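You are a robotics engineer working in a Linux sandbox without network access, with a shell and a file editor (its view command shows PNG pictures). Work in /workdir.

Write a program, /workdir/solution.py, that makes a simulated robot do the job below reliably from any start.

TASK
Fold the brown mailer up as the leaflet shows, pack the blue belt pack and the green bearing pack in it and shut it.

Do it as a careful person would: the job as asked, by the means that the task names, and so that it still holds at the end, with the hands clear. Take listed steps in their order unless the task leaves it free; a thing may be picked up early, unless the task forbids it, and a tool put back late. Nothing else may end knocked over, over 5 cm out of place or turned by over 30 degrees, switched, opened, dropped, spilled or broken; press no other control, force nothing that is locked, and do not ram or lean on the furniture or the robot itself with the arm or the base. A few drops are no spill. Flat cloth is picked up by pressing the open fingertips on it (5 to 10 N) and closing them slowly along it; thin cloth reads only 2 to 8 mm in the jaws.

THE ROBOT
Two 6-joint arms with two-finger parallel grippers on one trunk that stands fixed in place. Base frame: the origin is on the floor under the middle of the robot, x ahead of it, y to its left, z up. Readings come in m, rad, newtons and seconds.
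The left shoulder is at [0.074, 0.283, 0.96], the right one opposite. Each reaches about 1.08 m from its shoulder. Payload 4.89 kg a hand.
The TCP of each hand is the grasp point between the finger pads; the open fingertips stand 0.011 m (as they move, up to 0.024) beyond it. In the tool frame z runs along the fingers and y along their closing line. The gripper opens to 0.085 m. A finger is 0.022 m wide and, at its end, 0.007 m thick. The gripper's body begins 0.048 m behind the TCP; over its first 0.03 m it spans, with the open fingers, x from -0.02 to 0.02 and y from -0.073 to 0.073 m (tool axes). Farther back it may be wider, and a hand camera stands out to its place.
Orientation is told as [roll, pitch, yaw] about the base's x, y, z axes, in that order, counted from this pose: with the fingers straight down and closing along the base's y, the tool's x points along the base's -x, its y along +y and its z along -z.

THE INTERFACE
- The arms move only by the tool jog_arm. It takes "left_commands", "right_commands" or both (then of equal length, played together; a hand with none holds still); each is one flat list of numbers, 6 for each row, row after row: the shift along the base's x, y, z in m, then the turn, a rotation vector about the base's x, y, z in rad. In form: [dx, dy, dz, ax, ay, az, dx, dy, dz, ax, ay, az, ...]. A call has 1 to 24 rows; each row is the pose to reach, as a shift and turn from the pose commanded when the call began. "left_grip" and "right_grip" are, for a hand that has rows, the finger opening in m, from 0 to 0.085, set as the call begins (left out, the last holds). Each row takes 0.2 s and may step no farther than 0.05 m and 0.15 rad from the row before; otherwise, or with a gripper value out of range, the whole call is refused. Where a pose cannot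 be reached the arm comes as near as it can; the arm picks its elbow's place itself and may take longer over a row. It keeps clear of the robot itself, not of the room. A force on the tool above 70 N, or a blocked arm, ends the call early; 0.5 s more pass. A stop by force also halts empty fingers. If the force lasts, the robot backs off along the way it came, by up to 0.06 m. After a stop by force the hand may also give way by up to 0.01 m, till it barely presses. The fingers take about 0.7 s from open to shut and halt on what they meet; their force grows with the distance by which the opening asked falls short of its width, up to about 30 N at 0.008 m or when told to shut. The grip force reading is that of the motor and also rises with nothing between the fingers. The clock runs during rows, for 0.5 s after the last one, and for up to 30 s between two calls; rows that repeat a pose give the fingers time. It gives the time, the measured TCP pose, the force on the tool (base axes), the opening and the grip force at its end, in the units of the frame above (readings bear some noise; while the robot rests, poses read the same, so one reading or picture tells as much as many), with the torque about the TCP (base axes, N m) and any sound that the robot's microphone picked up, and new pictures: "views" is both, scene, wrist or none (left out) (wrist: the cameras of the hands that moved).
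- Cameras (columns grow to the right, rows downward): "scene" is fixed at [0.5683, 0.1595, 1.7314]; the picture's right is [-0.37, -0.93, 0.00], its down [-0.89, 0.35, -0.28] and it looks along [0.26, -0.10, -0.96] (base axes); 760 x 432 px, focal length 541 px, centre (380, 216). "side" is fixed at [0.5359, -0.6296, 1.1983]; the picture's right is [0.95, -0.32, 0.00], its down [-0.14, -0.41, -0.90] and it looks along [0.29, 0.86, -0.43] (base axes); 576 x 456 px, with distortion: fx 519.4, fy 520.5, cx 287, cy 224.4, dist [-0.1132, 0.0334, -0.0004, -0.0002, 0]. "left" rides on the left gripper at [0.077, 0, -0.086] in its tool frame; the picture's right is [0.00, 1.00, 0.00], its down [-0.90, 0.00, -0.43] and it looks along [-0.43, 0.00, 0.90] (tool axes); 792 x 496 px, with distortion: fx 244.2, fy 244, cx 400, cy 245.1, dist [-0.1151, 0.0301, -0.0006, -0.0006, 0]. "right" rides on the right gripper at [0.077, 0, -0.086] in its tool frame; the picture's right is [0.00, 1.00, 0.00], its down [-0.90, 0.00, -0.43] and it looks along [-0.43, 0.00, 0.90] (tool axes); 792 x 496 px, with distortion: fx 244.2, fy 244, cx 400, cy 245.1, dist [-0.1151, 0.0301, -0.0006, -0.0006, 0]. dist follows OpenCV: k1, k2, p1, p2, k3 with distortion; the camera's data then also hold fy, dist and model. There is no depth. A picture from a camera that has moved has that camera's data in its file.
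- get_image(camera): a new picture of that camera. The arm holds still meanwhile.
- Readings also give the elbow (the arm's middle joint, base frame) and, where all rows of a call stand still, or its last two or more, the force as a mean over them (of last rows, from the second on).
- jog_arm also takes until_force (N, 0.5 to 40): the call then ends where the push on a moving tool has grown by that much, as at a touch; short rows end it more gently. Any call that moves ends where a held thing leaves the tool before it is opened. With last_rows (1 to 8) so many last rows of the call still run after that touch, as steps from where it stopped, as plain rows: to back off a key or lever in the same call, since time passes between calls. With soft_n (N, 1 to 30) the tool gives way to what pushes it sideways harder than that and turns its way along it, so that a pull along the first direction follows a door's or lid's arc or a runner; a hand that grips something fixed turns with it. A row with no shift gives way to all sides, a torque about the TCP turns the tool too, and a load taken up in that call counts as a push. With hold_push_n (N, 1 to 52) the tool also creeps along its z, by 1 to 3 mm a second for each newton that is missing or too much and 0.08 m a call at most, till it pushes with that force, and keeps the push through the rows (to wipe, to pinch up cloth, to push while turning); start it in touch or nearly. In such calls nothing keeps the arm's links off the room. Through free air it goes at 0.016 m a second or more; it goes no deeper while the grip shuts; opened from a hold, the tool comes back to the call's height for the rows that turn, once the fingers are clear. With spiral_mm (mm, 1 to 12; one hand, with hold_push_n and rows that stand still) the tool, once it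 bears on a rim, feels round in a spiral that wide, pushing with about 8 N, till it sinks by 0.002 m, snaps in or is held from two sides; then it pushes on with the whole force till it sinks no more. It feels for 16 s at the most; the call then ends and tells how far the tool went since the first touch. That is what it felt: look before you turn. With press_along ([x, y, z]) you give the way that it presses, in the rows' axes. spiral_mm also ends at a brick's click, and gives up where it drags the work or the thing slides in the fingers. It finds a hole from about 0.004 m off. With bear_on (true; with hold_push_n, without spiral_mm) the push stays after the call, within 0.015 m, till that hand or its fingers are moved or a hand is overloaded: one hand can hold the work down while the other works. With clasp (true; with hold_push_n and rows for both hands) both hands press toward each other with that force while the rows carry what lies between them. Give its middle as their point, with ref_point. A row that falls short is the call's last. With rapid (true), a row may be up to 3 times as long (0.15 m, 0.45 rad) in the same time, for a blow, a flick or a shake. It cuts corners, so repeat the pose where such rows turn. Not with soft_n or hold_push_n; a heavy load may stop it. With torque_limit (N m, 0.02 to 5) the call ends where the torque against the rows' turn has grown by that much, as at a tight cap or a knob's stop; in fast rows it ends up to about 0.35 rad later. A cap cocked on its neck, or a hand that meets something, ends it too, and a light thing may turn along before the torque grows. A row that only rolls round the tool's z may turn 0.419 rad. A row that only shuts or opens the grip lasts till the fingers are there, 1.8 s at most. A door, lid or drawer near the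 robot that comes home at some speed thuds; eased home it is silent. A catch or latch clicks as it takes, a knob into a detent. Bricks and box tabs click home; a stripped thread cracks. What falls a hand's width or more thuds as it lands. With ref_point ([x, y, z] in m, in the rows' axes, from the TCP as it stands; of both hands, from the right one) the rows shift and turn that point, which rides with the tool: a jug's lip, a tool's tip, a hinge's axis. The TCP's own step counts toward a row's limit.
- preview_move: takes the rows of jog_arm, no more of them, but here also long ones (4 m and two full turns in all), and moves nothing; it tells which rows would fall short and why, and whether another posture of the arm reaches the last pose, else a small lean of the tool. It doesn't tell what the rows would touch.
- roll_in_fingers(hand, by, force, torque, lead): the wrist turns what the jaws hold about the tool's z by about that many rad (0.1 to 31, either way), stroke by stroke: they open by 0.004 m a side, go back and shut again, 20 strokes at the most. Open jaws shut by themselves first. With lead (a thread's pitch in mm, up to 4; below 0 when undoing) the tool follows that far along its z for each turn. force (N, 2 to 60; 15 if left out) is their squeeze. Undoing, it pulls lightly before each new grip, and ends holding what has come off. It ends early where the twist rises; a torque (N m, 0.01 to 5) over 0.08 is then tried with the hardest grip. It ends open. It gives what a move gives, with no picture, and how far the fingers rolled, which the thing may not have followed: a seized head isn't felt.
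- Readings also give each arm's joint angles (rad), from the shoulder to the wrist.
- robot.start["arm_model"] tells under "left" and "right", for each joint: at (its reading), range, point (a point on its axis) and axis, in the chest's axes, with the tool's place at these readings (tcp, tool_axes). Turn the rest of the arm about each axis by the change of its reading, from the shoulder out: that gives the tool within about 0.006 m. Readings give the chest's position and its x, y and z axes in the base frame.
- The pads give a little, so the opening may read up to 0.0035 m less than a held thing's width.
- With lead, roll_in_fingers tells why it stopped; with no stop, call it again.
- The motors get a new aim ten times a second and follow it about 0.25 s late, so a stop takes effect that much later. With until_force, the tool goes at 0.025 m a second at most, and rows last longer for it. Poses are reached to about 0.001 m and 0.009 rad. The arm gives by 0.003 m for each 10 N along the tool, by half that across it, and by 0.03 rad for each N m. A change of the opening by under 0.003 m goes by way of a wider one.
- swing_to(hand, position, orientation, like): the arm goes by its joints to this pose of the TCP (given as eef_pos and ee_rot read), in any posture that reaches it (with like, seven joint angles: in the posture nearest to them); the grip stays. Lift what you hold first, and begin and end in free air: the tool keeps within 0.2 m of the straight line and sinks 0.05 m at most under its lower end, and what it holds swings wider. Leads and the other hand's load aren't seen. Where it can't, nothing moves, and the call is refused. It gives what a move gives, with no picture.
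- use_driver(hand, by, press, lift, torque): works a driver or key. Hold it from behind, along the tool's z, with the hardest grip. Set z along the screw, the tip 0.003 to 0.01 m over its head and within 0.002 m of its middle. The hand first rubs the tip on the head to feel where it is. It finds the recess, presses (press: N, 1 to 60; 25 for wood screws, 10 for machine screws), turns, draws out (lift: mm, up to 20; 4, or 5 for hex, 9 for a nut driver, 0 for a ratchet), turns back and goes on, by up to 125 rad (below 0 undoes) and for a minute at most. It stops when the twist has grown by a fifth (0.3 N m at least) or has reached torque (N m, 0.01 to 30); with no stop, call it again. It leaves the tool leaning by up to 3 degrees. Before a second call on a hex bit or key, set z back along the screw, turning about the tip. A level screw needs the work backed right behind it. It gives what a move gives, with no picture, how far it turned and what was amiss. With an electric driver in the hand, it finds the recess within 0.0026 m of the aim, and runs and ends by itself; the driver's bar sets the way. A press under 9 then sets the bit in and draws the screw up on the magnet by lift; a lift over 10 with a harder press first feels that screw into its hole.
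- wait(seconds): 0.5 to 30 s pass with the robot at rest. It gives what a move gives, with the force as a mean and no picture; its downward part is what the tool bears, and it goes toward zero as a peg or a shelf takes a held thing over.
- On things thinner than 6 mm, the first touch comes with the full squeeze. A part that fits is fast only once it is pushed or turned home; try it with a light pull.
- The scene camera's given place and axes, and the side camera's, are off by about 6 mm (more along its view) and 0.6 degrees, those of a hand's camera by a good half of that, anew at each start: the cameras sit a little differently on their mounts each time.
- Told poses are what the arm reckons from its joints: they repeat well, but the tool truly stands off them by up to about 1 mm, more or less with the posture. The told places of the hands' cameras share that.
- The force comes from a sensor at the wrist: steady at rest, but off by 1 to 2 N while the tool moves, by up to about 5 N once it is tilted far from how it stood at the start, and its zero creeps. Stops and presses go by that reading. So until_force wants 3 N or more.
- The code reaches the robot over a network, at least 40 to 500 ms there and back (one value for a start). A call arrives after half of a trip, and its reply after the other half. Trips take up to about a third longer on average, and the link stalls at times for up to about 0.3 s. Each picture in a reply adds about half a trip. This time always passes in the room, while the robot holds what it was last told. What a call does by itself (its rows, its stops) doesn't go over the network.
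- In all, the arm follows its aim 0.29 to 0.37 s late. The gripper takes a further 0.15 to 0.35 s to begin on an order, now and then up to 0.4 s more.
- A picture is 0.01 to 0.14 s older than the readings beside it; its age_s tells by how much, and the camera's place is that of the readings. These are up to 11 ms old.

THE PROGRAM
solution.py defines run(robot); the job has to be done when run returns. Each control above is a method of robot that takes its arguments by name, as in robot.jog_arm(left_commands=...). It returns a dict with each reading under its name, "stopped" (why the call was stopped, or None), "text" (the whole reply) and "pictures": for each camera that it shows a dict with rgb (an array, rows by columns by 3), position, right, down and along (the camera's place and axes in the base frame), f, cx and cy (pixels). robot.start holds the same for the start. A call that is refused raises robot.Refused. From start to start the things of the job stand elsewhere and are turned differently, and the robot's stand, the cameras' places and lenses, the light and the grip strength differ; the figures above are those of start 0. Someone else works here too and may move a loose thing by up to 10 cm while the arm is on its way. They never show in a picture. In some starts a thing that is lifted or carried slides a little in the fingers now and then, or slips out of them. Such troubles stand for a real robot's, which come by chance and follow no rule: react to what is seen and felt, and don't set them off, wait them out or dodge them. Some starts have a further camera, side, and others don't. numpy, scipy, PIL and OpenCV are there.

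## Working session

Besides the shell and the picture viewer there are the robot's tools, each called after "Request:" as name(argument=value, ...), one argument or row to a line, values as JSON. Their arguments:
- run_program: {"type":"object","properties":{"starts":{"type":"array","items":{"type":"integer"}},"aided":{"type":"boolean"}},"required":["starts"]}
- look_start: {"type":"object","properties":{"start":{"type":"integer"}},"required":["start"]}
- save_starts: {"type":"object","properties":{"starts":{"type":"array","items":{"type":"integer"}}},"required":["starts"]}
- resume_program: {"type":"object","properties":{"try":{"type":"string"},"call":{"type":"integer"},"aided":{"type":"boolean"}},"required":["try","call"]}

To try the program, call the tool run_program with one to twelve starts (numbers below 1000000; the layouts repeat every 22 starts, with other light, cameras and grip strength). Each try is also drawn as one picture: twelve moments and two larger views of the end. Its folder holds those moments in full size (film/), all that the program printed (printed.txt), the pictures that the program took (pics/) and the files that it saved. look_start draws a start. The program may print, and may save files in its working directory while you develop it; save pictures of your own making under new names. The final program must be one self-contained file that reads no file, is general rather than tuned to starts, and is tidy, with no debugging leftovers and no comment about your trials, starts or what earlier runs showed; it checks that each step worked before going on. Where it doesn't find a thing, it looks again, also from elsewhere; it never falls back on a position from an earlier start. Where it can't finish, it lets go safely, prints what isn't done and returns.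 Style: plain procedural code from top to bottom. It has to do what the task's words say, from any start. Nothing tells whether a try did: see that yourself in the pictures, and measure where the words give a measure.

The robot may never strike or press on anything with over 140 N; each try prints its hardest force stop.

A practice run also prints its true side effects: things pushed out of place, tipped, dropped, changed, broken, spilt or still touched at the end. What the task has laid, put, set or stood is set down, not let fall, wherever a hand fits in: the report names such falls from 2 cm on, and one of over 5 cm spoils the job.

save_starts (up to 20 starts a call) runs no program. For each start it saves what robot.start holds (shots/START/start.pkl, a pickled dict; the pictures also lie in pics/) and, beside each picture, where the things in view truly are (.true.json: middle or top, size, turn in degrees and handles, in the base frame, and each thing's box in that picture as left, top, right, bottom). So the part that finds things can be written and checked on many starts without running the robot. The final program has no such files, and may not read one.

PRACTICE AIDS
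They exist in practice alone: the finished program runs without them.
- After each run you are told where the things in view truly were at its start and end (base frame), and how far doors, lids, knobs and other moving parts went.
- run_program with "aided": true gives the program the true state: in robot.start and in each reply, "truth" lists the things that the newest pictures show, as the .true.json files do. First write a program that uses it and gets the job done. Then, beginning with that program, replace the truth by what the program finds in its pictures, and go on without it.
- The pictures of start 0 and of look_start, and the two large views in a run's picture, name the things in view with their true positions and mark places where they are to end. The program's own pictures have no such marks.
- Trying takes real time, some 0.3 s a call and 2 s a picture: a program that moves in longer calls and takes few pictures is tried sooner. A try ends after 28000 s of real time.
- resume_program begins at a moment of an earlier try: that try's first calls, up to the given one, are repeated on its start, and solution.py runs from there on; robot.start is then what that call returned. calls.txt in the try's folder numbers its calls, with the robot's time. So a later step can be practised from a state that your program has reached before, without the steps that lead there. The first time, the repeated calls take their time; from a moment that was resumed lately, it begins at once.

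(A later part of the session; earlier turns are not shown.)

View /tmp/c.png

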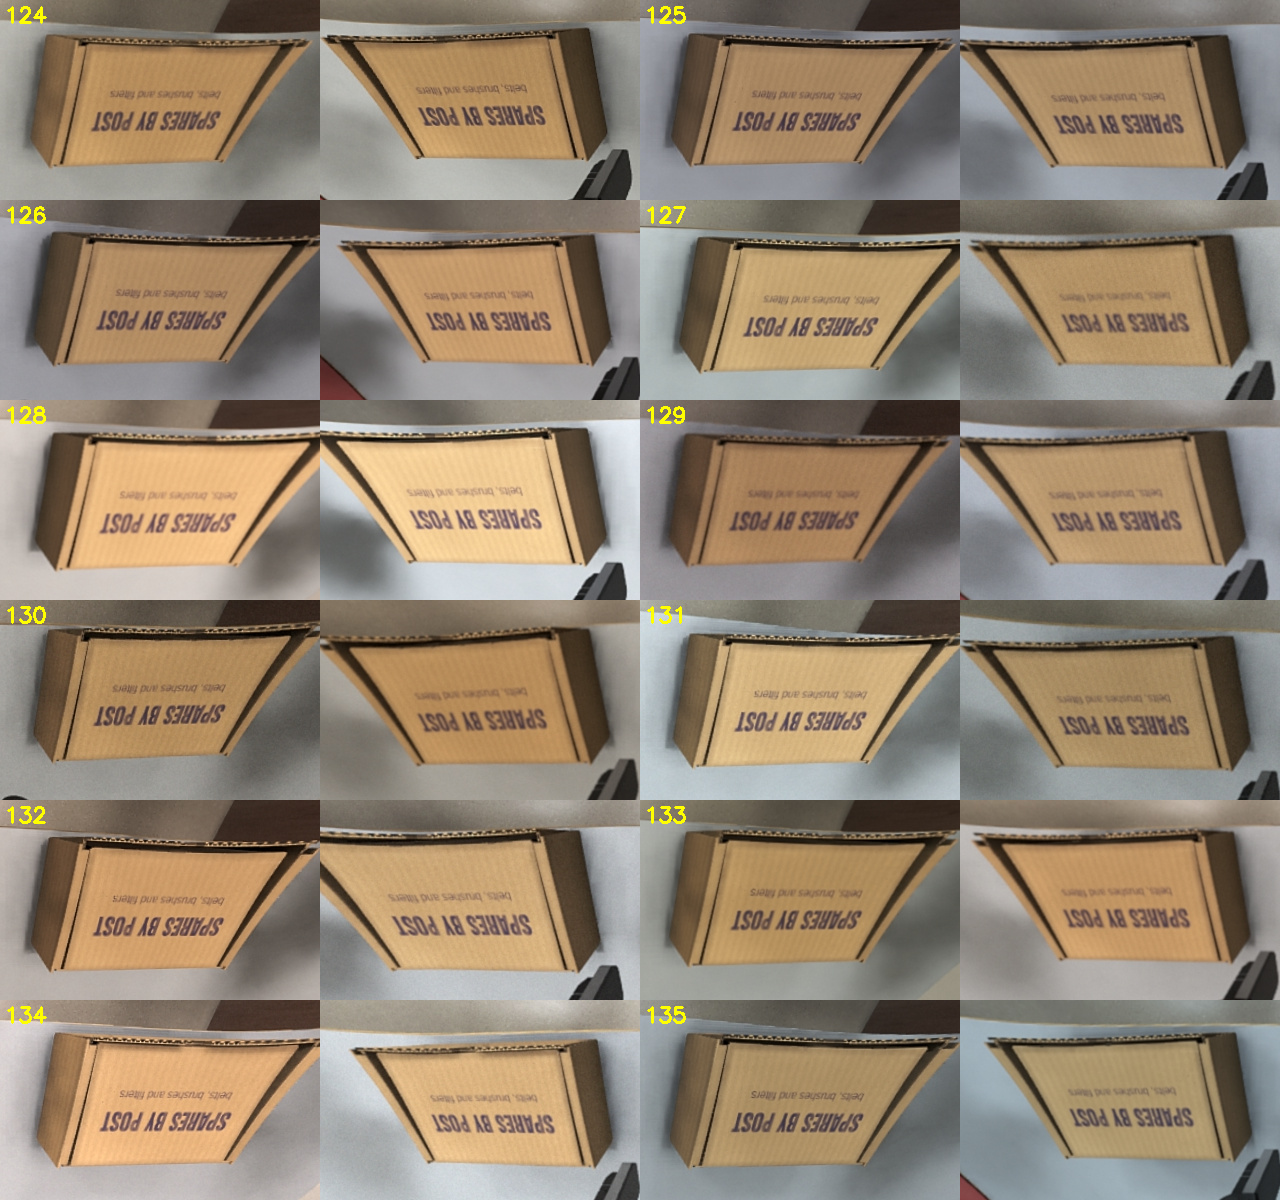

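Request:
run_program(
  starts=[136,137,138,139,140,141,142,143,144,145,146,147],
  aided=false,
)

```text
start 136: the program ran to its end; ended at 464 s after 235 calls; force stops 0; side effects: none; picture: runs/054_start136/film.png
truly, at the start (base frame, m): brown mailer middle [0.764, 0.074, 0.741], turned -125.0 degrees; blue belt pack middle [0.756, 0.306, 0.748], turned -144.0 degrees; brown mailer inside top [0.767, 0.072, 0.743], turned -125.0 degrees; green bearing pack middle [0.841, -0.225, 0.748], turned -141.0 degrees; brown mailer left front ear middle [0.762, 0.217, 0.741], turned to -0.0 degrees (shut 90.0, open 0.0); brown mailer front wall middle [0.694, 0.124, 0.741], turned to 0.0 degrees (shut 90.0, open 0.0); brown mailer left outer wall middle [0.835, 0.174, 0.741], turned to -0.0 degrees (shut 90.0, open 0.0); brown mailer left wall top middle [0.853, 0.201, 0.741], turned to 0.0 degrees (shut 90.0, open 0.0); green cloth middle [0.738, -0.449, 0.755], its own corners [[0.784, -0.405, 0.741], [0.672, -0.436, 0.741], [0.655, -0.507, 0.741], [0.863, -0.476, 0.741]], 30% lying open; brown mailer left inner wall middle [0.872, 0.227, 0.741], turned to 0.0 degrees (shut 90.0, open 0.0); brown mailer right front ear middle [0.629, 0.029, 0.741], turned to -0.0 degrees (shut 90.0, open 0.0)
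truly, at the end (base frame, m): brown mailer middle [0.678, 0.078, 0.741], turned -90.0 degrees; blue belt pack middle [0.706, 0.076, 0.751], turned -90.0 degrees; brown mailer inside top [0.682, 0.078, 0.743], turned -90.0 degrees; green bearing pack middle [0.656, 0.076, 0.751], turned -90.0 degrees; brown mailer left wall top middle [0.678, 0.168, 0.8], turned to 88.1 degrees (shut 90.0, open 0.0); brown mailer right wall top middle [0.678, -0.012, 0.8], turned to 89.1 degrees (shut 90.0, open 0.0); brown mailer left outer wall middle [0.678, 0.171, 0.771], turned to 89.5 degrees (shut 90.0, open 0.0); brown mailer right outer wall middle [0.678, -0.016, 0.771], turned to 89.5 degrees (shut 90.0, open 0.0); brown mailer left lid wing middle [0.678, 0.159, 0.776], turned to 91.0 degrees (shut 90.0, open 0.0); brown mailer left inner wall middle [0.678, 0.164, 0.771], turned to 91.1 degrees (shut 90.0, open 0.0); brown mailer left back ear middle [0.709, 0.168, 0.769], turned to 89.5 degrees (shut 90.0, open 0.0); brown mailer left front ear middle [0.644, 0.168, 0.772], turned to 89.4 degrees (shut 90.0, open 0.0); brown mailer right lid wing middle [0.678, -0.005, 0.776], turned to 89.0 degrees (shut 90.0, open 0.0); brown mailer right inner wall middle [0.678, -0.009, 0.771], turned to 90.2 degrees (shut 90.0, open 0.0); brown mailer right front ear middle [0.643, -0.012, 0.772], turned to 89.4 degrees (shut 90.0, open 0.0); brown mailer right back ear middle [0.709, -0.012, 0.769], turned to 89.5 degrees (shut 90.0, open 0.0)
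truly, parts that move: brown mailer left front ear turns from 90 (shut) to 0 (open) degrees: -0 at the start, -14.3 to 162.4 on the way, 89.4 at the end; brown mailer front wall turns from 90 (shut) to 0 (open) degrees: 0 at the start, -0.9 to 140.1 on the way, 84.3 at the end; brown mailer left outer wall turns from 90 (shut) to 0 (open) degrees: -0 at the start, -0 to 90.4 on the way, 89.5 at the end; brown mailer left wall top turns from 90 (shut) to 0 (open) degrees: 0 at the start, 0 to 90.6 on the way, 88.1 at the end; brown mailer left inner wall turns from 90 (shut) to 0 (open) degrees: 0 at the start, 0 to 110.5 on the way, 91.1 at the end; brown mailer right front ear turns from 90 (shut) to 0 (open) degrees: -0 at the start, -14.3 to 157.3 on the way, 89.4 at the end; brown mailer right inner wall turns from 90 (shut) to 0 (open) degrees: 0 at the start, 0 to 108.1 on the way, 90.2 at the end; brown mailer right wall top turns from 90 (shut) to 0 (open) degrees: 0 at the start, 0 to 91.8 on the way, 89.1 at the end
The mailer is folded, packed and shut.

start 137: the program ran to its end; ended at 464 s after 242 calls; force stops 0; side effects: none; picture: runs/054_start137/film.png
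truly, at the start (base frame, m): brown mailer middle [0.722, 0.198, 0.741], turned -109.0 degrees; blue belt pack middle [0.972, 0.399, 0.748], turned 59.0 degrees; brown mailer inside top [0.725, 0.197, 0.743], turned -109.0 degrees; green bearing pack middle [0.895, -0.048, 0.748], turned -104.0 degrees; brown mailer left front ear middle [0.681, 0.335, 0.741], turned to -0.0 degrees (shut 90.0, open 0.0); brown mailer right inner wall middle [0.659, 0.023, 0.741], turned to 0.0 degrees (shut 90.0, open 0.0); brown mailer right wall top middle [0.67, 0.052, 0.741], turned to 0.0 degrees (shut 90.0, open 0.0); brown mailer front wall middle [0.641, 0.227, 0.741], turned to 0.0 degrees (shut 90.0, open 0.0); brown mailer right front ear middle [0.604, 0.118, 0.741], turned to -0.0 degrees (shut 90.0, open 0.0); brown mailer right outer wall middle [0.681, 0.083, 0.741], turned to -0.0 degrees (shut 90.0, open 0.0); brown mailer left outer wall middle [0.762, 0.314, 0.741], turned to -0.0 degrees (shut 90.0, open 0.0); brown mailer left wall top middle [0.773, 0.345, 0.741], turned to 0.0 degrees (shut 90.0, open 0.0); brown mailer left inner wall middle [0.784, 0.374, 0.741], turned to 0.0 degrees (shut 90.0, open 0.0); brown mailer right back ear middle [0.763, 0.062, 0.741], turned to 0.0 degrees (shut 90.0, open 0.0); green cloth middle [0.738, -0.299, 0.755], its own corners [[0.784, -0.255, 0.741], [0.672, -0.286, 0.741], [0.655, -0.357, 0.741], [0.863, -0.326, 0.741]], 30% lying open
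truly, at the end (base frame, m): brown mailer middle [0.679, 0.167, 0.741], turned -90.0 degrees; blue belt pack middle [0.708, 0.167, 0.751], turned 91.0 degrees; brown mailer inside top [0.683, 0.167, 0.743], turned -90.0 degrees; green bearing pack middle [0.895, -0.047, 0.748], turned -104.0 degrees; brown mailer right lid wing middle [0.773, 0.073, 0.847], turned to 52.9 degrees (shut 90.0, open 0.0); brown mailer left lid wing middle [0.772, 0.263, 0.846], turned to 50.2 degrees (shut 90.0, open 0.0); brown mailer right wall top middle [0.68, 0.077, 0.799], turned to 93.0 degrees (shut 90.0, open 0.0); brown mailer left wall top middle [0.679, 0.257, 0.799], turned to 92.9 degrees (shut 90.0, open 0.0); brown mailer right outer wall middle [0.68, 0.073, 0.771], turned to 89.5 degrees (shut 90.0, open 0.0); brown mailer left outer wall middle [0.679, 0.26, 0.771], turned to 89.5 degrees (shut 90.0, open 0.0); brown mailer left front ear middle [0.646, 0.257, 0.77], turned to 89.5 degrees (shut 90.0, open 0.0); brown mailer right front ear middle [0.647, 0.077, 0.77], turned to 89.5 degrees (shut 90.0, open 0.0); brown mailer right inner wall middle [0.68, 0.08, 0.771], turned to 86.3 degrees (shut 90.0, open 0.0); brown mailer left inner wall middle [0.679, 0.253, 0.771], turned to 86.4 degrees (shut 90.0, open 0.0); brown mailer right back ear middle [0.712, 0.077, 0.77], turned to 89.5 degrees (shut 90.0, open 0.0); brown mailer left back ear middle [0.711, 0.257, 0.77], turned to 89.5 degrees (shut 90.0, open 0.0)
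truly, parts that move: brown mailer left front ear turns from 90 (shut) to 0 (open) degrees: -0 at the start, -18.6 to 159.8 on the way, 89.5 at the end; brown mailer right inner wall turns from 90 (shut) to 0 (open) degrees: 0 at the start, 0 to 109.3 on the way, 86.3 at the end; brown mailer right wall top turns from 90 (shut) to 0 (open) degrees: 0 at the start, 0 to 99.1 on the way, 93 at the end; brown mailer front wall turns from 90 (shut) to 0 (open) degrees: 0 at the start, -1.1 to 142.1 on the way, 87 at the end; brown mailer right front ear turns from 90 (shut) to 0 (open) degrees: -0 at the start, -18.6 to 155 on the way, 89.5 at the end; brown mailer right outer wall turns from 90 (shut) to 0 (open) degrees: -0 at the start, -0 to 90.4 on the way, 89.5 at the end; brown mailer left outer wall turns from 90 (shut) to 0 (open) degrees: -0 at the start, -0 to 90.4 on the way, 89.5 at the end; brown mailer left wall top turns from 90 (shut) to 0 (open) degrees: 0 at the start, 0 to 98.9 on the way, 92.9 at the end
The mailer is not packed or shut: the green pack could not be laid in the box.

start 138: the program ran to its end; ended at 529 s after 253 calls; force stops 0; side effects: none; picture: runs/054_start138/film.png
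truly, at the start (base frame, m): brown mailer middle [0.778, 0.12, 0.741], turned -123.0 degrees; blue belt pack middle [0.935, 0.309, 0.748], turned -29.0 degrees; brown mailer inside top [0.781, 0.118, 0.743], turned -123.0 degrees; green bearing pack middle [0.941, -0.15, 0.748], turned 115.0 degrees; brown mailer left front ear middle [0.769, 0.262, 0.741], turned to -0.0 degrees (shut 90.0, open 0.0); brown mailer front wall middle [0.706, 0.166, 0.741], turned to 0.0 degrees (shut 90.0, open 0.0); brown mailer right inner wall middle [0.677, -0.037, 0.741], turned to 0.0 degrees (shut 90.0, open 0.0); brown mailer left outer wall middle [0.844, 0.223, 0.741], turned to -0.0 degrees (shut 90.0, open 0.0); brown mailer left wall top middle [0.861, 0.251, 0.741], turned to 0.0 degrees (shut 90.0, open 0.0); brown mailer left inner wall middle [0.879, 0.277, 0.741], turned to 0.0 degrees (shut 90.0, open 0.0); brown mailer right wall top middle [0.694, -0.01, 0.741], turned to 0.0 degrees (shut 90.0, open 0.0); brown mailer right outer wall middle [0.712, 0.017, 0.741], turned to -0.0 degrees (shut 90.0, open 0.0); brown mailer right back ear middle [0.787, -0.022, 0.741], turned to 0.0 degrees (shut 90.0, open 0.0); brown mailer right front ear middle [0.645, 0.069, 0.741], turned to -0.0 degrees (shut 90.0, open 0.0); brown mailer right lid wing middle [0.866, -0.059, 0.741], turned to 0.0 degrees (shut 90.0, open 0.0); brown mailer left back ear middle [0.911, 0.171, 0.741], turned to 0.0 degrees (shut 90.0, open 0.0)
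truly, at the end (base frame, m): brown mailer middle [0.677, 0.092, 0.741], turned -90.0 degrees; blue belt pack middle [0.706, 0.093, 0.751], turned -90.0 degrees; brown mailer inside top [0.681, 0.092, 0.743], turned -90.0 degrees; green bearing pack middle [0.653, 0.093, 0.751], turned 90.0 degrees; brown mailer left wall top middle [0.677, 0.183, 0.8], turned to 87.2 degrees (shut 90.0, open 0.0); brown mailer right wall top middle [0.677, 0.002, 0.8], turned to 88.9 degrees (shut 90.0, open 0.0); brown mailer left outer wall middle [0.677, 0.186, 0.771], turned to 89.5 degrees (shut 90.0, open 0.0); brown mailer right outer wall middle [0.677, -0.001, 0.771], turned to 89.5 degrees (shut 90.0, open 0.0); brown mailer left inner wall middle [0.677, 0.179, 0.771], turned to 92.1 degrees (shut 90.0, open 0.0); brown mailer left lid wing middle [0.678, 0.174, 0.776], turned to 92.1 degrees (shut 90.0, open 0.0); brown mailer left back ear middle [0.708, 0.182, 0.769], turned to 89.5 degrees (shut 90.0, open 0.0); brown mailer right lid wing middle [0.677, 0.011, 0.776], turned to 90.4 degrees (shut 90.0, open 0.0); brown mailer right inner wall middle [0.677, 0.006, 0.771], turned to 90.4 degrees (shut 90.0, open 0.0); brown mailer left front ear middle [0.643, 0.183, 0.772], turned to 89.4 degrees (shut 90.0, open 0.0); brown mailer right front ear middle [0.642, 0.003, 0.772], turned to 89.4 degrees (shut 90.0, open 0.0); brown mailer right back ear middle [0.707, 0.002, 0.769], turned to 89.5 degrees (shut 90.0, open 0.0)
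truly, parts that move: brown mailer left front ear turns from 90 (shut) to 0 (open) degrees: -0 at the start, -18.2 to 158.8 on the way, 89.4 at the end; brown mailer front wall turns from 90 (shut) to 0 (open) degrees: 0 at the start, -0.9 to 141.9 on the way, 84.2 at the end; brown mailer right inner wall turns from 90 (shut) to 0 (open) degrees: 0 at the start, 0 to 109.4 on the way, 90.4 at the end; brown mailer left outer wall turns from 90 (shut) to 0 (open) degrees: -0 at the start, -0 to 90.5 on the way, 89.5 at the end; brown mailer left wall top turns from 90 (shut) to 0 (open) degrees: 0 at the start, 0 to 90.2 on the way, 87.2 at the end; brown mailer left inner wall turns from 90 (shut) to 0 (open) degrees: 0 at the start, 0 to 121.8 on the way, 92.1 at the end; brown mailer right wall top turns from 90 (shut) to 0 (open) degrees: 0 at the start, 0 to 90.8 on the way, 88.9 at the end; brown mailer right outer wall turns from 90 (shut) to 0 (open) degrees: -0 at the start, -0 to 90.4 on the way, 89.5 at the end
The mailer is folded, packed and shut.

start 139: the program ran to its end; ended at 503 s after 236 calls; force stops 0; side effects: none; picture: runs/054_start139/film.png
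truly, at the start (base frame, m): brown mailer middle [0.751, 0.106, 0.741], turned -95.0 degrees; blue belt pack middle [0.933, 0.372, 0.748], turned -41.0 degrees; brown mailer inside top [0.755, 0.106, 0.743], turned -95.0 degrees; green bearing pack middle [0.914, -0.151, 0.748], turned 3.0 degrees; brown mailer left front ear middle [0.677, 0.228, 0.741], turned to -0.0 degrees (shut 90.0, open 0.0); brown mailer left inner wall middle [0.767, 0.292, 0.741], turned to 0.0 degrees (shut 90.0, open 0.0); brown mailer left wall top middle [0.764, 0.261, 0.741], turned to 0.0 degrees (shut 90.0, open 0.0); brown mailer left outer wall middle [0.761, 0.228, 0.741], turned to -0.0 degrees (shut 90.0, open 0.0); brown mailer front wall middle [0.666, 0.114, 0.741], turned to 0.0 degrees (shut 90.0, open 0.0); brown mailer left back ear middle [0.845, 0.213, 0.741], turned to 0.0 degrees (shut 90.0, open 0.0); brown mailer right front ear middle [0.657, -0.001, 0.741], turned to -0.0 degrees (shut 90.0, open 0.0); brown mailer right inner wall middle [0.735, -0.08, 0.741], turned to 0.0 degrees (shut 90.0, open 0.0); brown mailer back wall middle [0.836, 0.099, 0.741], turned to -0.0 degrees (shut 90.0, open 0.0); brown mailer right wall top middle [0.738, -0.048, 0.741], turned to 0.0 degrees (shut 90.0, open 0.0); brown mailer left lid wing middle [0.93, 0.194, 0.741], turned to 0.0 degrees (shut 90.0, open 0.0); brown mailer right outer wall middle [0.74, -0.016, 0.741], turned to -0.0 degrees (shut 90.0, open 0.0)
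truly, at the end (base frame, m): brown mailer middle [0.681, 0.113, 0.741], turned -89.0 degrees; blue belt pack middle [0.711, 0.112, 0.751], turned -88.0 degrees; brown mailer inside top [0.685, 0.113, 0.743], turned -89.0 degrees; green bearing pack middle [0.66, 0.114, 0.751], turned 91.0 degrees; brown mailer right wall top middle [0.683, 0.023, 0.799], turned to 92.9 degrees (shut 90.0, open 0.0); brown mailer left wall top middle [0.68, 0.203, 0.799], turned to 92.4 degrees (shut 90.0, open 0.0); brown mailer right outer wall middle [0.683, 0.019, 0.771], turned to 89.5 degrees (shut 90.0, open 0.0); brown mailer left outer wall middle [0.68, 0.206, 0.771], turned to 89.5 degrees (shut 90.0, open 0.0); brown mailer right lid wing middle [0.683, 0.032, 0.776], turned to 92.7 degrees (shut 90.0, open 0.0); brown mailer right inner wall middle [0.683, 0.026, 0.771], turned to 86.4 degrees (shut 90.0, open 0.0); brown mailer left lid wing middle [0.68, 0.195, 0.776], turned to 89.2 degrees (shut 90.0, open 0.0); brown mailer left inner wall middle [0.68, 0.199, 0.771], turned to 86.9 degrees (shut 90.0, open 0.0); brown mailer right back ear middle [0.714, 0.023, 0.769], turned to 89.5 degrees (shut 90.0, open 0.0); brown mailer right front ear middle [0.651, 0.022, 0.77], turned to 89.5 degrees (shut 90.0, open 0.0); brown mailer left back ear middle [0.711, 0.204, 0.769], turned to 89.5 degrees (shut 90.0, open 0.0); brown mailer left front ear middle [0.648, 0.202, 0.77], turned to 89.5 degrees (shut 90.0, open 0.0)
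truly, parts that move: brown mailer left front ear turns from 90 (shut) to 0 (open) degrees: -0 at the start, -23.2 to 157.5 on the way, 89.5 at the end; brown mailer left inner wall turns from 90 (shut) to 0 (open) degrees: 0 at the start, 0 to 108.8 on the way, 86.9 at the end; brown mailer left wall top turns from 90 (shut) to 0 (open) degrees: 0 at the start, 0 to 98.2 on the way, 92.4 at the end; brown mailer left outer wall turns from 90 (shut) to 0 (open) degrees: -0 at the start, -0 to 90.3 on the way, 89.5 at the end; brown mailer front wall turns from 90 (shut) to 0 (open) degrees: 0 at the start, -1 to 143.6 on the way, 88.9 at the end; brown mailer left back ear turns from 90 (shut) to 0 (open) degrees: 0 at the start, -17.2 to 158.4 on the way, 89.5 at the end; brown mailer right front ear turns from 90 (shut) to 0 (open) degrees: -0 at the start, -23.2 to 156.9 on the way, 89.5 at the end; brown mailer right inner wall turns from 90 (shut) to 0 (open) degrees: 0 at the start, 0 to 109.1 on the way, 86.4 at the end
The mailer is folded, packed and shut.

start 140: the program ran to its end; ended at 492 s after 251 calls; force stops 0; side effects: none; picture: runs/054_start140/film.png
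truly, at the start (base frame, m): brown mailer middle [0.727, 0.124, 0.741], turned -66.0 degrees; blue belt pack middle [0.843, 0.401, 0.748], turned 65.0 degrees; brown mailer inside top [0.731, 0.125, 0.743], turned -66.0 degrees; green bearing pack middle [0.976, 0.019, 0.748], turned -65.0 degrees; brown mailer left inner wall middle [0.652, 0.295, 0.741], turned to 0.0 degrees (shut 90.0, open 0.0); brown mailer left wall top middle [0.665, 0.266, 0.741], turned to 0.0 degrees (shut 90.0, open 0.0); brown mailer left front ear middle [0.604, 0.195, 0.741], turned to -0.0 degrees (shut 90.0, open 0.0); brown mailer left outer wall middle [0.678, 0.236, 0.741], turned to -0.0 degrees (shut 90.0, open 0.0); brown mailer right front ear middle [0.696, -0.015, 0.741], turned to -0.0 degrees (shut 90.0, open 0.0); brown mailer front wall middle [0.649, 0.09, 0.741], turned to 0.0 degrees (shut 90.0, open 0.0); brown mailer left back ear middle [0.758, 0.263, 0.741], turned to 0.0 degrees (shut 90.0, open 0.0); brown mailer right outer wall middle [0.776, 0.011, 0.741], turned to -0.0 degrees (shut 90.0, open 0.0); brown mailer right wall top middle [0.789, -0.018, 0.741], turned to 0.0 degrees (shut 90.0, open 0.0); brown mailer right inner wall middle [0.802, -0.047, 0.741], turned to 0.0 degrees (shut 90.0, open 0.0); green cloth middle [0.738, -0.349, 0.755], its own corners [[0.784, -0.305, 0.741], [0.672, -0.336, 0.741], [0.655, -0.407, 0.741], [0.863, -0.376, 0.741]], 30% lying open; brown mailer left lid wing middle [0.842, 0.286, 0.741], turned to 0.0 degrees (shut 90.0, open 0.0)
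truly, at the end (base frame, m): brown mailer middle [0.676, 0.167, 0.741], turned -89.0 degrees; blue belt pack middle [0.704, 0.168, 0.751], turned 92.0 degrees; brown mailer inside top [0.68, 0.167, 0.743], turned -89.0 degrees; green bearing pack middle [0.654, 0.167, 0.751], turned -89.0 degrees; brown mailer left wall top middle [0.674, 0.257, 0.799], turned to 92.3 degrees (shut 90.0, open 0.0); brown mailer right wall top middle [0.678, 0.077, 0.799], turned to 92.8 degrees (shut 90.0, open 0.0); brown mailer left outer wall middle [0.674, 0.261, 0.771], turned to 89.5 degrees (shut 90.0, open 0.0); brown mailer right outer wall middle [0.678, 0.074, 0.771], turned to 89.5 degrees (shut 90.0, open 0.0); brown mailer left lid wing middle [0.675, 0.249, 0.776], turned to 89.4 degrees (shut 90.0, open 0.0); brown mailer right lid wing middle [0.678, 0.085, 0.776], turned to 89.4 degrees (shut 90.0, open 0.0); brown mailer left inner wall middle [0.674, 0.253, 0.771], turned to 87.0 degrees (shut 90.0, open 0.0); brown mailer right inner wall middle [0.678, 0.081, 0.771], turned to 86.5 degrees (shut 90.0, open 0.0); brown mailer left front ear middle [0.641, 0.256, 0.771], turned to 89.5 degrees (shut 90.0, open 0.0); brown mailer right front ear middle [0.645, 0.076, 0.771], turned to 89.5 degrees (shut 90.0, open 0.0); brown mailer left back ear middle [0.705, 0.258, 0.769], turned to 89.5 degrees (shut 90.0, open 0.0); brown mailer right back ear middle [0.709, 0.078, 0.769], turned to 89.5 degrees (shut 90.0, open 0.0)
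truly, parts that move: brown mailer left inner wall turns from 90 (shut) to 0 (open) degrees: 0 at the start, 0 to 109.2 on the way, 87 at the end; brown mailer left wall top turns from 90 (shut) to 0 (open) degrees: 0 at the start, 0 to 99.1 on the way, 92.3 at the end; brown mailer left front ear turns from 90 (shut) to 0 (open) degrees: -0 at the start, -20.2 to 159.1 on the way, 89.5 at the end; brown mailer left outer wall turns from 90 (shut) to 0 (open) degrees: -0 at the start, -0 to 90.4 on the way, 89.5 at the end; brown mailer right front ear turns from 90 (shut) to 0 (open) degrees: -0 at the start, -20.2 to 153.5 on the way, 89.5 at the end; brown mailer front wall turns from 90 (shut) to 0 (open) degrees: 0 at the start, -1.1 to 142.6 on the way, 86.7 at the end; brown mailer left back ear turns from 90 (shut) to 0 (open) degrees: 0 at the start, -15.2 to 154.8 on the way, 89.5 at the end; brown mailer right outer wall turns from 90 (shut) to 0 (open) degrees: -0 at the start, -0 to 90.4 on the way, 89.5 at the end
The mailer is folded, packed and shut.

start 141: the program ran to its end; ended at 563 s after 274 calls; force stops 0; side effects: none; picture: runs/054_start141/film.png
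truly, at the start (base frame, m): brown mailer middle [0.621, 0.149, 0.741], turned 31.0 degrees; blue belt pack middle [0.287, 0.276, 0.748], turned -105.0 degrees; brown mailer inside top [0.619, 0.152, 0.743], turned 31.0 degrees; green bearing pack middle [0.871, 0.414, 0.748], turned -163.0 degrees; mailer leaflet middle [0.58, 0.521, 0.883], turned 0.0 degrees; brown mailer left front ear middle [0.566, 0.018, 0.741], turned to -0.0 degrees (shut 90.0, open 0.0); brown mailer tuck flap middle [0.493, 0.363, 0.741], turned to -0.0 degrees (shut 90.0, open 0.0); brown mailer left lid wing middle [0.445, 0.242, 0.741], turned to 0.0 degrees (shut 90.0, open 0.0); brown mailer lid middle [0.534, 0.294, 0.741], turned to -0.0 degrees (shut 90.0, open 0.0); brown mailer left wall top middle [0.488, 0.069, 0.741], turned to 0.0 degrees (shut 90.0, open 0.0); brown mailer left outer wall middle [0.516, 0.086, 0.741], turned to -0.0 degrees (shut 90.0, open 0.0); brown mailer left inner wall middle [0.461, 0.053, 0.741], turned to 0.0 degrees (shut 90.0, open 0.0); brown mailer front wall middle [0.665, 0.076, 0.741], turned to 0.0 degrees (shut 90.0, open 0.0); brown mailer right lid wing middle [0.622, 0.348, 0.741], turned to 0.0 degrees (shut 90.0, open 0.0); brown mailer back wall middle [0.577, 0.223, 0.741], turned to -0.0 degrees (shut 90.0, open 0.0); brown mailer left back ear middle [0.479, 0.162, 0.741], turned to 0.0 degrees (shut 90.0, open 0.0)
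truly, at the end (base frame, m): brown mailer middle [0.618, 0.108, 0.741], turned -90.0 degrees; blue belt pack middle [0.643, 0.11, 0.751], turned -90.0 degrees; brown mailer inside top [0.622, 0.108, 0.743], turned -90.0 degrees; green bearing pack middle [0.882, 0.31, 0.748], turned -163.0 degrees; brown mailer right lid wing middle [0.719, 0.014, 0.843], turned to 53.4 degrees (shut 90.0, open 0.0); brown mailer left lid wing middle [0.72, 0.207, 0.841], turned to 40.8 degrees (shut 90.0, open 0.0); brown mailer right wall top middle [0.618, 0.018, 0.8], turned to 88.7 degrees (shut 90.0, open 0.0); brown mailer left wall top middle [0.618, 0.198, 0.8], turned to 89.1 degrees (shut 90.0, open 0.0); brown mailer right front ear middle [0.584, 0.018, 0.772], turned to 89.4 degrees (shut 90.0, open 0.0); brown mailer right outer wall middle [0.618, 0.015, 0.771], turned to 89.5 degrees (shut 90.0, open 0.0); brown mailer left outer wall middle [0.618, 0.202, 0.771], turned to 89.5 degrees (shut 90.0, open 0.0); brown mailer left front ear middle [0.583, 0.198, 0.772], turned to 89.4 degrees (shut 90.0, open 0.0); mailer leaflet middle [0.58, 0.521, 0.883], turned 0.0 degrees; brown mailer right inner wall middle [0.618, 0.022, 0.771], turned to 90.6 degrees (shut 90.0, open 0.0); brown mailer left inner wall middle [0.618, 0.195, 0.771], turned to 90.2 degrees (shut 90.0, open 0.0); brown mailer left back ear middle [0.652, 0.198, 0.772], turned to 89.4 degrees (shut 90.0, open 0.0)
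truly, parts that move: brown mailer left front ear turns from 90 (shut) to 0 (open) degrees: -0 at the start, -18.4 to 153.7 on the way, 89.4 at the end; brown mailer tuck flap turns from 90 (shut) to 0 (open) degrees: -0 at the start, -0 to -0 on the way, -0 at the end; brown mailer left lid wing turns from 90 (shut) to 0 (open) degrees: 0 at the start, 0 to 77.3 on the way, 40.8 at the end; brown mailer lid turns from 90 (shut) to 0 (open) degrees: -0 at the start, -101.1 to 7.4 on the way, -52.1 at the end; brown mailer left wall top turns from 90 (shut) to 0 (open) degrees: 0 at the start, 0 to 90.5 on the way, 89.1 at the end; brown mailer left outer wall turns from 90 (shut) to 0 (open) degrees: -0 at the start, -0 to 90.4 on the way, 89.5 at the end; brown mailer left inner wall turns from 90 (shut) to 0 (open) degrees: 0 at the start, 0 to 119.9 on the way, 90.2 at the end; brown mailer front wall turns from 90 (shut) to 0 (open) degrees: 0 at the start, -1.6 to 142.4 on the way, 84.3 at the end
The mailer is not packed or shut: the green pack could not be laid in the box.

start 142: the program ran to its end; ended at 482 s after 248 calls; force stops 0; side effects: none; picture: runs/054_start142/film.png
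truly, at the start (base frame, m): brown mailer middle [0.734, 0.095, 0.741], turned -89.0 degrees; blue belt pack middle [0.884, 0.345, 0.748], turned -12.0 degrees; brown mailer inside top [0.738, 0.095, 0.743], turned -89.0 degrees; green bearing pack middle [0.975, -0.192, 0.748], turned 111.0 degrees; brown mailer left inner wall middle [0.731, 0.281, 0.741], turned to 0.0 degrees (shut 90.0, open 0.0); brown mailer left front ear middle [0.648, 0.208, 0.741], turned to -0.0 degrees (shut 90.0, open 0.0); brown mailer left wall top middle [0.731, 0.249, 0.741], turned to 0.0 degrees (shut 90.0, open 0.0); brown mailer left outer wall middle [0.732, 0.217, 0.741], turned to -0.0 degrees (shut 90.0, open 0.0); brown mailer right inner wall middle [0.738, -0.092, 0.741], turned to 0.0 degrees (shut 90.0, open 0.0); brown mailer right front ear middle [0.653, -0.022, 0.741], turned to -0.0 degrees (shut 90.0, open 0.0); brown mailer right wall top middle [0.737, -0.06, 0.741], turned to 0.0 degrees (shut 90.0, open 0.0); brown mailer left back ear middle [0.816, 0.211, 0.741], turned to 0.0 degrees (shut 90.0, open 0.0); brown mailer front wall middle [0.649, 0.093, 0.741], turned to 0.0 degrees (shut 90.0, open 0.0); brown mailer right outer wall middle [0.737, -0.028, 0.741], turned to -0.0 degrees (shut 90.0, open 0.0); green cloth middle [0.738, -0.449, 0.755], its own corners [[0.784, -0.405, 0.741], [0.672, -0.436, 0.741], [0.655, -0.507, 0.741], [0.863, -0.476, 0.741]], 30% lying open; purple dusting nozzle middle [0.902, -0.355, 0.779], turned -90.0 degrees
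truly, at the end (base frame, m): brown mailer middle [0.678, 0.081, 0.741], turned -89.0 degrees; blue belt pack middle [0.704, 0.08, 0.751], turned -89.0 degrees; brown mailer inside top [0.682, 0.081, 0.743], turned -89.0 degrees; green bearing pack middle [0.656, 0.081, 0.751], turned 92.0 degrees; brown mailer left wall top middle [0.675, 0.171, 0.799], turned to 92.3 degrees (shut 90.0, open 0.0); brown mailer right wall top middle [0.68, -0.009, 0.799], turned to 92.9 degrees (shut 90.0, open 0.0); brown mailer left outer wall middle [0.675, 0.175, 0.771], turned to 89.5 degrees (shut 90.0, open 0.0); brown mailer right outer wall middle [0.68, -0.012, 0.771], turned to 89.5 degrees (shut 90.0, open 0.0); brown mailer left lid wing middle [0.676, 0.163, 0.776], turned to 91.3 degrees (shut 90.0, open 0.0); brown mailer left inner wall middle [0.675, 0.168, 0.771], turned to 87.0 degrees (shut 90.0, open 0.0); brown mailer right lid wing middle [0.68, -0.001, 0.776], turned to 89.4 degrees (shut 90.0, open 0.0); brown mailer right inner wall middle [0.68, -0.005, 0.771], turned to 86.4 degrees (shut 90.0, open 0.0); brown mailer left back ear middle [0.706, 0.172, 0.769], turned to 89.5 degrees (shut 90.0, open 0.0); brown mailer left front ear middle [0.642, 0.17, 0.77], turned to 89.5 degrees (shut 90.0, open 0.0); brown mailer right front ear middle [0.647, -0.01, 0.77], turned to 89.5 degrees (shut 90.0, open 0.0); brown mailer right back ear middle [0.711, -0.008, 0.769], turned to 89.5 degrees (shut 90.0, open 0.0)
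truly, parts that move: brown mailer left inner wall turns from 90 (shut) to 0 (open) degrees: 0 at the start, 0 to 109.1 on the way, 87 at the end; brown mailer left front ear turns from 90 (shut) to 0 (open) degrees: -0 at the start, -21.1 to 158.7 on the way, 89.5 at the end; brown mailer left wall top turns from 90 (shut) to 0 (open) degrees: 0 at the start, 0 to 98.7 on the way, 92.3 at the end; brown mailer left outer wall turns from 90 (shut) to 0 (open) degrees: -0 at the start, -0 to 90.4 on the way, 89.5 at the end; brown mailer right inner wall turns from 90 (shut) to 0 (open) degrees: 0 at the start, 0 to 109.4 on the way, 86.4 at the end; brown mailer right front ear turns from 90 (shut) to 0 (open) degrees: -0 at the start, -21.1 to 156 on the way, 89.5 at the end; brown mailer right wall top turns from 90 (shut) to 0 (open) degrees: 0 at the start, 0 to 99.2 on the way, 92.9 at the end; brown mailer left back ear turns from 90 (shut) to 0 (open) degrees: 0 at the start, -16.6 to 159 on the way, 89.5 at the end
The mailer is folded, packed and shut.

start 143: the program ran to its end; ended at 505 s after 256 calls; force stops 0; side effects: none; picture: runs/054_start143/film.png
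truly, at the start (base frame, m): brown mailer middle [0.759, 0.139, 0.741], turned -90.0 degrees; blue belt pack middle [0.844, 0.421, 0.748], turned -76.0 degrees; brown mailer inside top [0.763, 0.139, 0.743], turned -90.0 degrees; green bearing pack middle [0.917, -0.093, 0.748], turned -117.0 degrees; brown mailer left front ear middle [0.675, 0.254, 0.741], turned to -0.0 degrees (shut 90.0, open 0.0); brown mailer right inner wall middle [0.759, -0.048, 0.741], turned to 0.0 degrees (shut 90.0, open 0.0); green cloth middle [0.738, -0.349, 0.755], its own corners [[0.784, -0.305, 0.741], [0.672, -0.336, 0.741], [0.655, -0.407, 0.741], [0.863, -0.376, 0.741]], 30% lying open; brown mailer right wall top middle [0.759, -0.016, 0.741], turned to 0.0 degrees (shut 90.0, open 0.0); brown mailer left inner wall middle [0.759, 0.326, 0.741], turned to 0.0 degrees (shut 90.0, open 0.0); brown mailer right front ear middle [0.675, 0.024, 0.741], turned to -0.0 degrees (shut 90.0, open 0.0); brown mailer left wall top middle [0.759, 0.294, 0.741], turned to 0.0 degrees (shut 90.0, open 0.0); purple dusting nozzle middle [0.902, -0.255, 0.779], turned -90.0 degrees; brown mailer right outer wall middle [0.759, 0.016, 0.741], turned to -0.0 degrees (shut 90.0, open 0.0); brown mailer left outer wall middle [0.759, 0.261, 0.741], turned to -0.0 degrees (shut 90.0, open 0.0); brown mailer front wall middle [0.674, 0.139, 0.741], turned to 0.0 degrees (shut 90.0, open 0.0); brown mailer right back ear middle [0.843, 0.024, 0.741], turned to 0.0 degrees (shut 90.0, open 0.0)
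truly, at the end (base frame, m): brown mailer middle [0.676, 0.16, 0.741], turned -87.0 degrees; blue belt pack middle [0.707, 0.165, 0.751], turned -87.0 degrees; brown mailer inside top [0.68, 0.16, 0.743], turned -87.0 degrees; green bearing pack middle [0.656, 0.16, 0.751], turned -88.0 degrees; brown mailer right wall top middle [0.68, 0.07, 0.8], turned to 87.8 degrees (shut 90.0, open 0.0); brown mailer left wall top middle [0.672, 0.25, 0.8], turned to 87.5 degrees (shut 90.0, open 0.0); brown mailer right outer wall middle [0.681, 0.067, 0.771], turned to 89.5 degrees (shut 90.0, open 0.0); brown mailer left outer wall middle [0.672, 0.254, 0.771], turned to 89.5 degrees (shut 90.0, open 0.0); brown mailer left lid wing middle [0.674, 0.243, 0.776], turned to 88.9 degrees (shut 90.0, open 0.0); brown mailer left back ear middle [0.704, 0.252, 0.769], turned to 89.5 degrees (shut 90.0, open 0.0); brown mailer right lid wing middle [0.682, 0.079, 0.776], turned to 90.8 degrees (shut 90.0, open 0.0); brown mailer right inner wall middle [0.68, 0.074, 0.771], turned to 91.5 degrees (shut 90.0, open 0.0); brown mailer left inner wall middle [0.673, 0.247, 0.771], turned to 91.8 degrees (shut 90.0, open 0.0); brown mailer right front ear middle [0.646, 0.069, 0.771], turned to 89.5 degrees (shut 90.0, open 0.0); brown mailer right back ear middle [0.712, 0.072, 0.769], turned to 89.5 degrees (shut 90.0, open 0.0); brown mailer left front ear middle [0.638, 0.249, 0.771], turned to 89.5 degrees (shut 90.0, open 0.0)
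truly, parts that move: brown mailer left front ear turns from 90 (shut) to 0 (open) degrees: -0 at the start, -22.6 to 157.4 on the way, 89.5 at the end; brown mailer right inner wall turns from 90 (shut) to 0 (open) degrees: 0 at the start, 0 to 108.8 on the way, 91.5 at the end; brown mailer right wall top turns from 90 (shut) to 0 (open) degrees: 0 at the start, 0 to 90.5 on the way, 87.8 at the end; brown mailer left inner wall turns from 90 (shut) to 0 (open) degrees: 0 at the start, 0 to 116.7 on the way, 91.8 at the end; brown mailer right front ear turns from 90 (shut) to 0 (open) degrees: -0 at the start, -22.6 to 154.7 on the way, 89.5 at the end; brown mailer left wall top turns from 90 (shut) to 0 (open) degrees: 0 at the start, 0 to 90.1 on the way, 87.5 at the end; brown mailer right outer wall turns from 90 (shut) to 0 (open) degrees: -0 at the start, -0.3 to 90.4 on the way, 89.5 at the end; brown mailer left outer wall turns from 90 (shut) to 0 (open) degrees: -0 at the start, -0 to 90.5 on the way, 89.5 at the end
The mailer is folded, packed and shut.

start 144: the program ran to its end; ended at 127 s after 54 calls; force stops 0; side effects: mailer on the floor; picture: runs/054_start144/film.png
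truly, at the start (base frame, m): brown mailer middle [0.603, 0.123, 0.741], turned -2.0 degrees; blue belt pack middle [0.333, 0.224, 0.748], turned 170.0 degrees; brown mailer inside top [0.603, 0.127, 0.743], turned -2.0 degrees; green bearing pack middle [0.798, 0.315, 0.748], turned -20.0 degrees; brown mailer front wall middle [0.6, 0.038, 0.741], turned to 0.0 degrees (shut 90.0, open 0.0); brown mailer left lid wing middle [0.506, 0.298, 0.741], turned to 0.0 degrees (shut 90.0, open 0.0); mailer leaflet middle [0.58, 0.52, 0.883], turned 0.0 degrees; brown mailer left front ear middle [0.485, 0.044, 0.741], turned to -0.0 degrees (shut 90.0, open 0.0); brown mailer left back ear middle [0.491, 0.212, 0.741], turned to 0.0 degrees (shut 90.0, open 0.0); brown mailer right front ear middle [0.715, 0.035, 0.741], turned to -0.0 degrees (shut 90.0, open 0.0); brown mailer lid middle [0.609, 0.293, 0.741], turned to -0.0 degrees (shut 90.0, open 0.0); brown mailer tuck flap middle [0.612, 0.373, 0.741], turned to -0.0 degrees (shut 90.0, open 0.0); brown mailer left outer wall middle [0.481, 0.128, 0.741], turned to -0.0 degrees (shut 90.0, open 0.0); brown mailer left wall top middle [0.448, 0.129, 0.741], turned to 0.0 degrees (shut 90.0, open 0.0); brown mailer back wall middle [0.606, 0.209, 0.741], turned to -0.0 degrees (shut 90.0, open 0.0); brown mailer left inner wall middle [0.417, 0.13, 0.741], turned to 0.0 degrees (shut 90.0, open 0.0)
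truly, at the end (base frame, m): brown mailer middle [0.564, 0.01, 0.001], turned 3.0 degrees; blue belt pack middle [0.333, 0.224, 0.748], turned 170.0 degrees; brown mailer inside top [0.564, 0.014, 0.003], turned 3.0 degrees; green bearing pack middle [0.833, 0.31, 0.748], turned 4.0 degrees
truly, parts that move: brown mailer front wall turns from 90 (shut) to 0 (open) degrees: 0 at the start, -1.3 to 0 on the way, -1.2 at the end; brown mailer left lid wing turns from 90 (shut) to 0 (open) degrees: 0 at the start, 0 to 41.9 on the way, 41.5 at the end; brown mailer left front ear turns from 90 (shut) to 0 (open) degrees: -0 at the start, -0 to 0.1 on the way, 0.1 at the end; brown mailer left back ear turns from 90 (shut) to 0 (open) degrees: 0 at the start, 0 to 13.5 on the way, 0.7 at the end; brown mailer right front ear turns from 90 (shut) to 0 (open) degrees: -0 at the start, -0.1 to -0 on the way, -0.1 at the end; brown mailer lid turns from 90 (shut) to 0 (open) degrees: -0 at the start, -0.5 to 5.4 on the way, -0.2 at the end; brown mailer tuck flap turns from 90 (shut) to 0 (open) degrees: -0 at the start, -0 to -0 on the way, -0 at the end; brown mailer left outer wall turns from 90 (shut) to 0 (open) degrees: -0 at the start, -0.1 to 0.6 on the way, -0 at the end
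The mailer is not folded, packed or shut: the mailer is not to be seen as it should be.

start 145: the program ran to its end; ended at 486 s after 251 calls; force stops 0; side effects: none; picture: runs/054_start145/film.png
truly, at the start (base frame, m): brown mailer middle [0.749, 0.162, 0.741], turned -101.0 degrees; blue belt pack middle [0.938, 0.381, 0.748], turned 65.0 degrees; brown mailer inside top [0.753, 0.162, 0.743], turned -101.0 degrees; green bearing pack middle [0.956, -0.12, 0.748], turned -61.0 degrees; brown mailer left front ear middle [0.689, 0.291, 0.741], turned to -0.0 degrees (shut 90.0, open 0.0); brown mailer left inner wall middle [0.786, 0.345, 0.741], turned to 0.0 degrees (shut 90.0, open 0.0); brown mailer left wall top middle [0.78, 0.314, 0.741], turned to 0.0 degrees (shut 90.0, open 0.0); brown mailer left outer wall middle [0.773, 0.282, 0.741], turned to -0.0 degrees (shut 90.0, open 0.0); brown mailer front wall middle [0.666, 0.179, 0.741], turned to 0.0 degrees (shut 90.0, open 0.0)
truly, at the end (base frame, m): brown mailer middle [0.68, 0.133, 0.741], turned -88.0 degrees; blue belt pack middle [0.708, 0.134, 0.751], turned 91.0 degrees; brown mailer inside top [0.684, 0.133, 0.743], turned -88.0 degrees; green bearing pack middle [0.657, 0.133, 0.751], turned -88.0 degrees; brown mailer right wall top middle [0.682, 0.043, 0.799], turned to 92.4 degrees (shut 90.0, open 0.0); brown mailer left wall top middle [0.677, 0.223, 0.799], turned to 91.3 degrees (shut 90.0, open 0.0); brown mailer right outer wall middle [0.682, 0.04, 0.771], turned to 89.5 degrees (shut 90.0, open 0.0); brown mailer left outer wall middle [0.677, 0.227, 0.771], turned to 89.5 degrees (shut 90.0, open 0.0); brown mailer right lid wing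 middle [0.682, 0.051, 0.776], turned to 90.9 degrees (shut 90.0, open 0.0); brown mailer right inner wall middle [0.682, 0.047, 0.771], turned to 86.9 degrees (shut 90.0, open 0.0); brown mailer left lid wing middle [0.678, 0.215, 0.776], turned to 88.9 degrees (shut 90.0, open 0.0); brown mailer right front ear middle [0.648, 0.042, 0.771], turned to 89.5 degrees (shut 90.0, open 0.0); brown mailer left inner wall middle [0.677, 0.219, 0.771], turned to 88.0 degrees (shut 90.0, open 0.0); brown mailer right back ear middle [0.713, 0.044, 0.769], turned to 89.5 degrees (shut 90.0, open 0.0); brown mailer left front ear middle [0.643, 0.222, 0.771], turned to 89.5 degrees (shut 90.0, open 0.0); brown mailer left back ear middle [0.708, 0.224, 0.769], turned to 89.5 degrees (shut 90.0, open 0.0)
truly, parts that move: brown mailer left front ear turns from 90 (shut) to 0 (open) degrees: -0 at the start, -17.8 to 160.8 on the way, 89.5 at the end; brown mailer left inner wall turns from 90 (shut) to 0 (open) degrees: 0 at the start, 0 to 111.1 on the way, 88 at the end; brown mailer left wall top turns from 90 (shut) to 0 (open) degrees: 0 at the start, 0 to 93.4 on the way, 91.3 at the end; brown mailer left outer wall turns from 90 (shut) to 0 (open) degrees: -0 at the start, -0 to 90.4 on the way, 89.5 at the end; brown mailer front wall turns from 90 (shut) to 0 (open) degrees: 0 at the start, -0.8 to 141.7 on the way, 85.4 at the end; brown mailer right wall top turns from 90 (shut) to 0 (open) degrees: 0 at the start, 0 to 97.7 on the way, 92.4 at the end; brown mailer right inner wall turns from 90 (shut) to 0 (open) degrees: 0 at the start, 0 to 108.9 on the way, 86.9 at the end; brown mailer right outer wall turns from 90 (shut) to 0 (open) degrees: -0 at the start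, -0 to 90.4 on the way, 89.5 at the end
The mailer is folded, packed and shut.

start 146: the program ran to its end; ended at 548 s after 233 calls; force stops 0; side effects: none; picture: runs/054_start146/film.png
truly, at the start (base frame, m): brown mailer middle [0.762, 0.108, 0.741], turned -111.0 degrees; blue belt pack middle [0.878, 0.44, 0.748], turned 160.0 degrees; brown mailer inside top [0.766, 0.106, 0.743], turned -111.0 degrees; green bearing pack middle [0.803, -0.124, 0.748], turned 101.0 degrees; brown mailer left front ear middle [0.725, 0.245, 0.741], turned to -0.0 degrees (shut 90.0, open 0.0); brown mailer front wall middle [0.682, 0.138, 0.741], turned to 0.0 degrees (shut 90.0, open 0.0); brown mailer left wall top middle [0.818, 0.252, 0.741], turned to 0.0 degrees (shut 90.0, open 0.0); brown mailer left outer wall middle [0.806, 0.222, 0.741], turned to -0.0 degrees (shut 90.0, open 0.0); brown mailer left inner wall middle [0.83, 0.282, 0.741], turned to 0.0 degrees (shut 90.0, open 0.0); brown mailer right inner wall middle [0.694, -0.066, 0.741], turned to 0.0 degrees (shut 90.0, open 0.0); brown mailer right front ear middle [0.642, 0.031, 0.741], turned to -0.0 degrees (shut 90.0, open 0.0); brown mailer right wall top middle [0.706, -0.037, 0.741], turned to 0.0 degrees (shut 90.0, open 0.0); brown mailer right outer wall middle [0.718, -0.007, 0.741], turned to -0.0 degrees (shut 90.0, open 0.0); brown mailer left back ear middle [0.882, 0.184, 0.741], turned to 0.0 degrees (shut 90.0, open 0.0); brown mailer right back ear middle [0.799, -0.03, 0.741], turned to 0.0 degrees (shut 90.0, open 0.0); brown mailer back wall middle [0.842, 0.077, 0.741], turned to -0.0 degrees (shut 90.0, open 0.0)
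truly, at the end (base frame, m): brown mailer middle [0.682, 0.16, 0.741], turned -89.0 degrees; blue belt pack middle [0.712, 0.16, 0.751], turned 91.0 degrees; brown mailer inside top [0.686, 0.16, 0.743], turned -89.0 degrees; green bearing pack middle [0.661, 0.159, 0.751], turned 91.0 degrees; brown mailer left wall top middle [0.681, 0.25, 0.799], turned to 92.0 degrees (shut 90.0, open 0.0); brown mailer right wall top middle [0.683, 0.07, 0.799], turned to 92.5 degrees (shut 90.0, open 0.0); brown mailer left outer wall middle [0.681, 0.254, 0.771], turned to 89.5 degrees (shut 90.0, open 0.0); brown mailer right outer wall middle [0.683, 0.067, 0.771], turned to 89.5 degrees (shut 90.0, open 0.0); brown mailer left lid wing middle [0.682, 0.241, 0.776], turned to 93.3 degrees (shut 90.0, open 0.0); brown mailer left inner wall middle [0.681, 0.247, 0.771], turned to 87.3 degrees (shut 90.0, open 0.0); brown mailer left back ear middle [0.712, 0.251, 0.769], turned to 89.5 degrees (shut 90.0, open 0.0); brown mailer right lid wing middle [0.683, 0.079, 0.776], turned to 91.7 degrees (shut 90.0, open 0.0); brown mailer right inner wall middle [0.683, 0.074, 0.771], turned to 86.8 degrees (shut 90.0, open 0.0); brown mailer left front ear middle [0.648, 0.25, 0.771], turned to 89.5 degrees (shut 90.0, open 0.0); brown mailer right front ear middle [0.649, 0.07, 0.771], turned to 89.5 degrees (shut 90.0, open 0.0); brown mailer right back ear middle [0.714, 0.07, 0.769], turned to 89.5 degrees (shut 90.0, open 0.0)
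truly, parts that move: brown mailer left front ear turns from 90 (shut) to 0 (open) degrees: -0 at the start, -24 to 161.6 on the way, 89.5 at the end; brown mailer front wall turns from 90 (shut) to 0 (open) degrees: 0 at the start, -0.9 to 143.9 on the way, 85.6 at the end; brown mailer left wall top turns from 90 (shut) to 0 (open) degrees: 0 at the start, 0 to 95.1 on the way, 92 at the end; brown mailer left outer wall turns from 90 (shut) to 0 (open) degrees: -0 at the start, -0 to 90.4 on the way, 89.5 at the end; brown mailer left inner wall turns from 90 (shut) to 0 (open) degrees: 0 at the start, 0 to 110 on the way, 87.3 at the end; brown mailer right inner wall turns from 90 (shut) to 0 (open) degrees: 0 at the start, 0 to 108.9 on the way, 86.8 at the end; brown mailer right front ear turns from 90 (shut) to 0 (open) degrees: -0 at the start, -24 to 154.9 on the way, 89.5 at the end; brown mailer right wall top turns from 90 (shut) to 0 (open) degrees: 0 at the start, 0 to 98.1 on the way, 92.5 at the end
The mailer is folded, packed and shut.

start 147: the program ran to its end; ended at 498 s after 249 calls; force stops 0; side effects: none; picture: runs/054_start147/film.png
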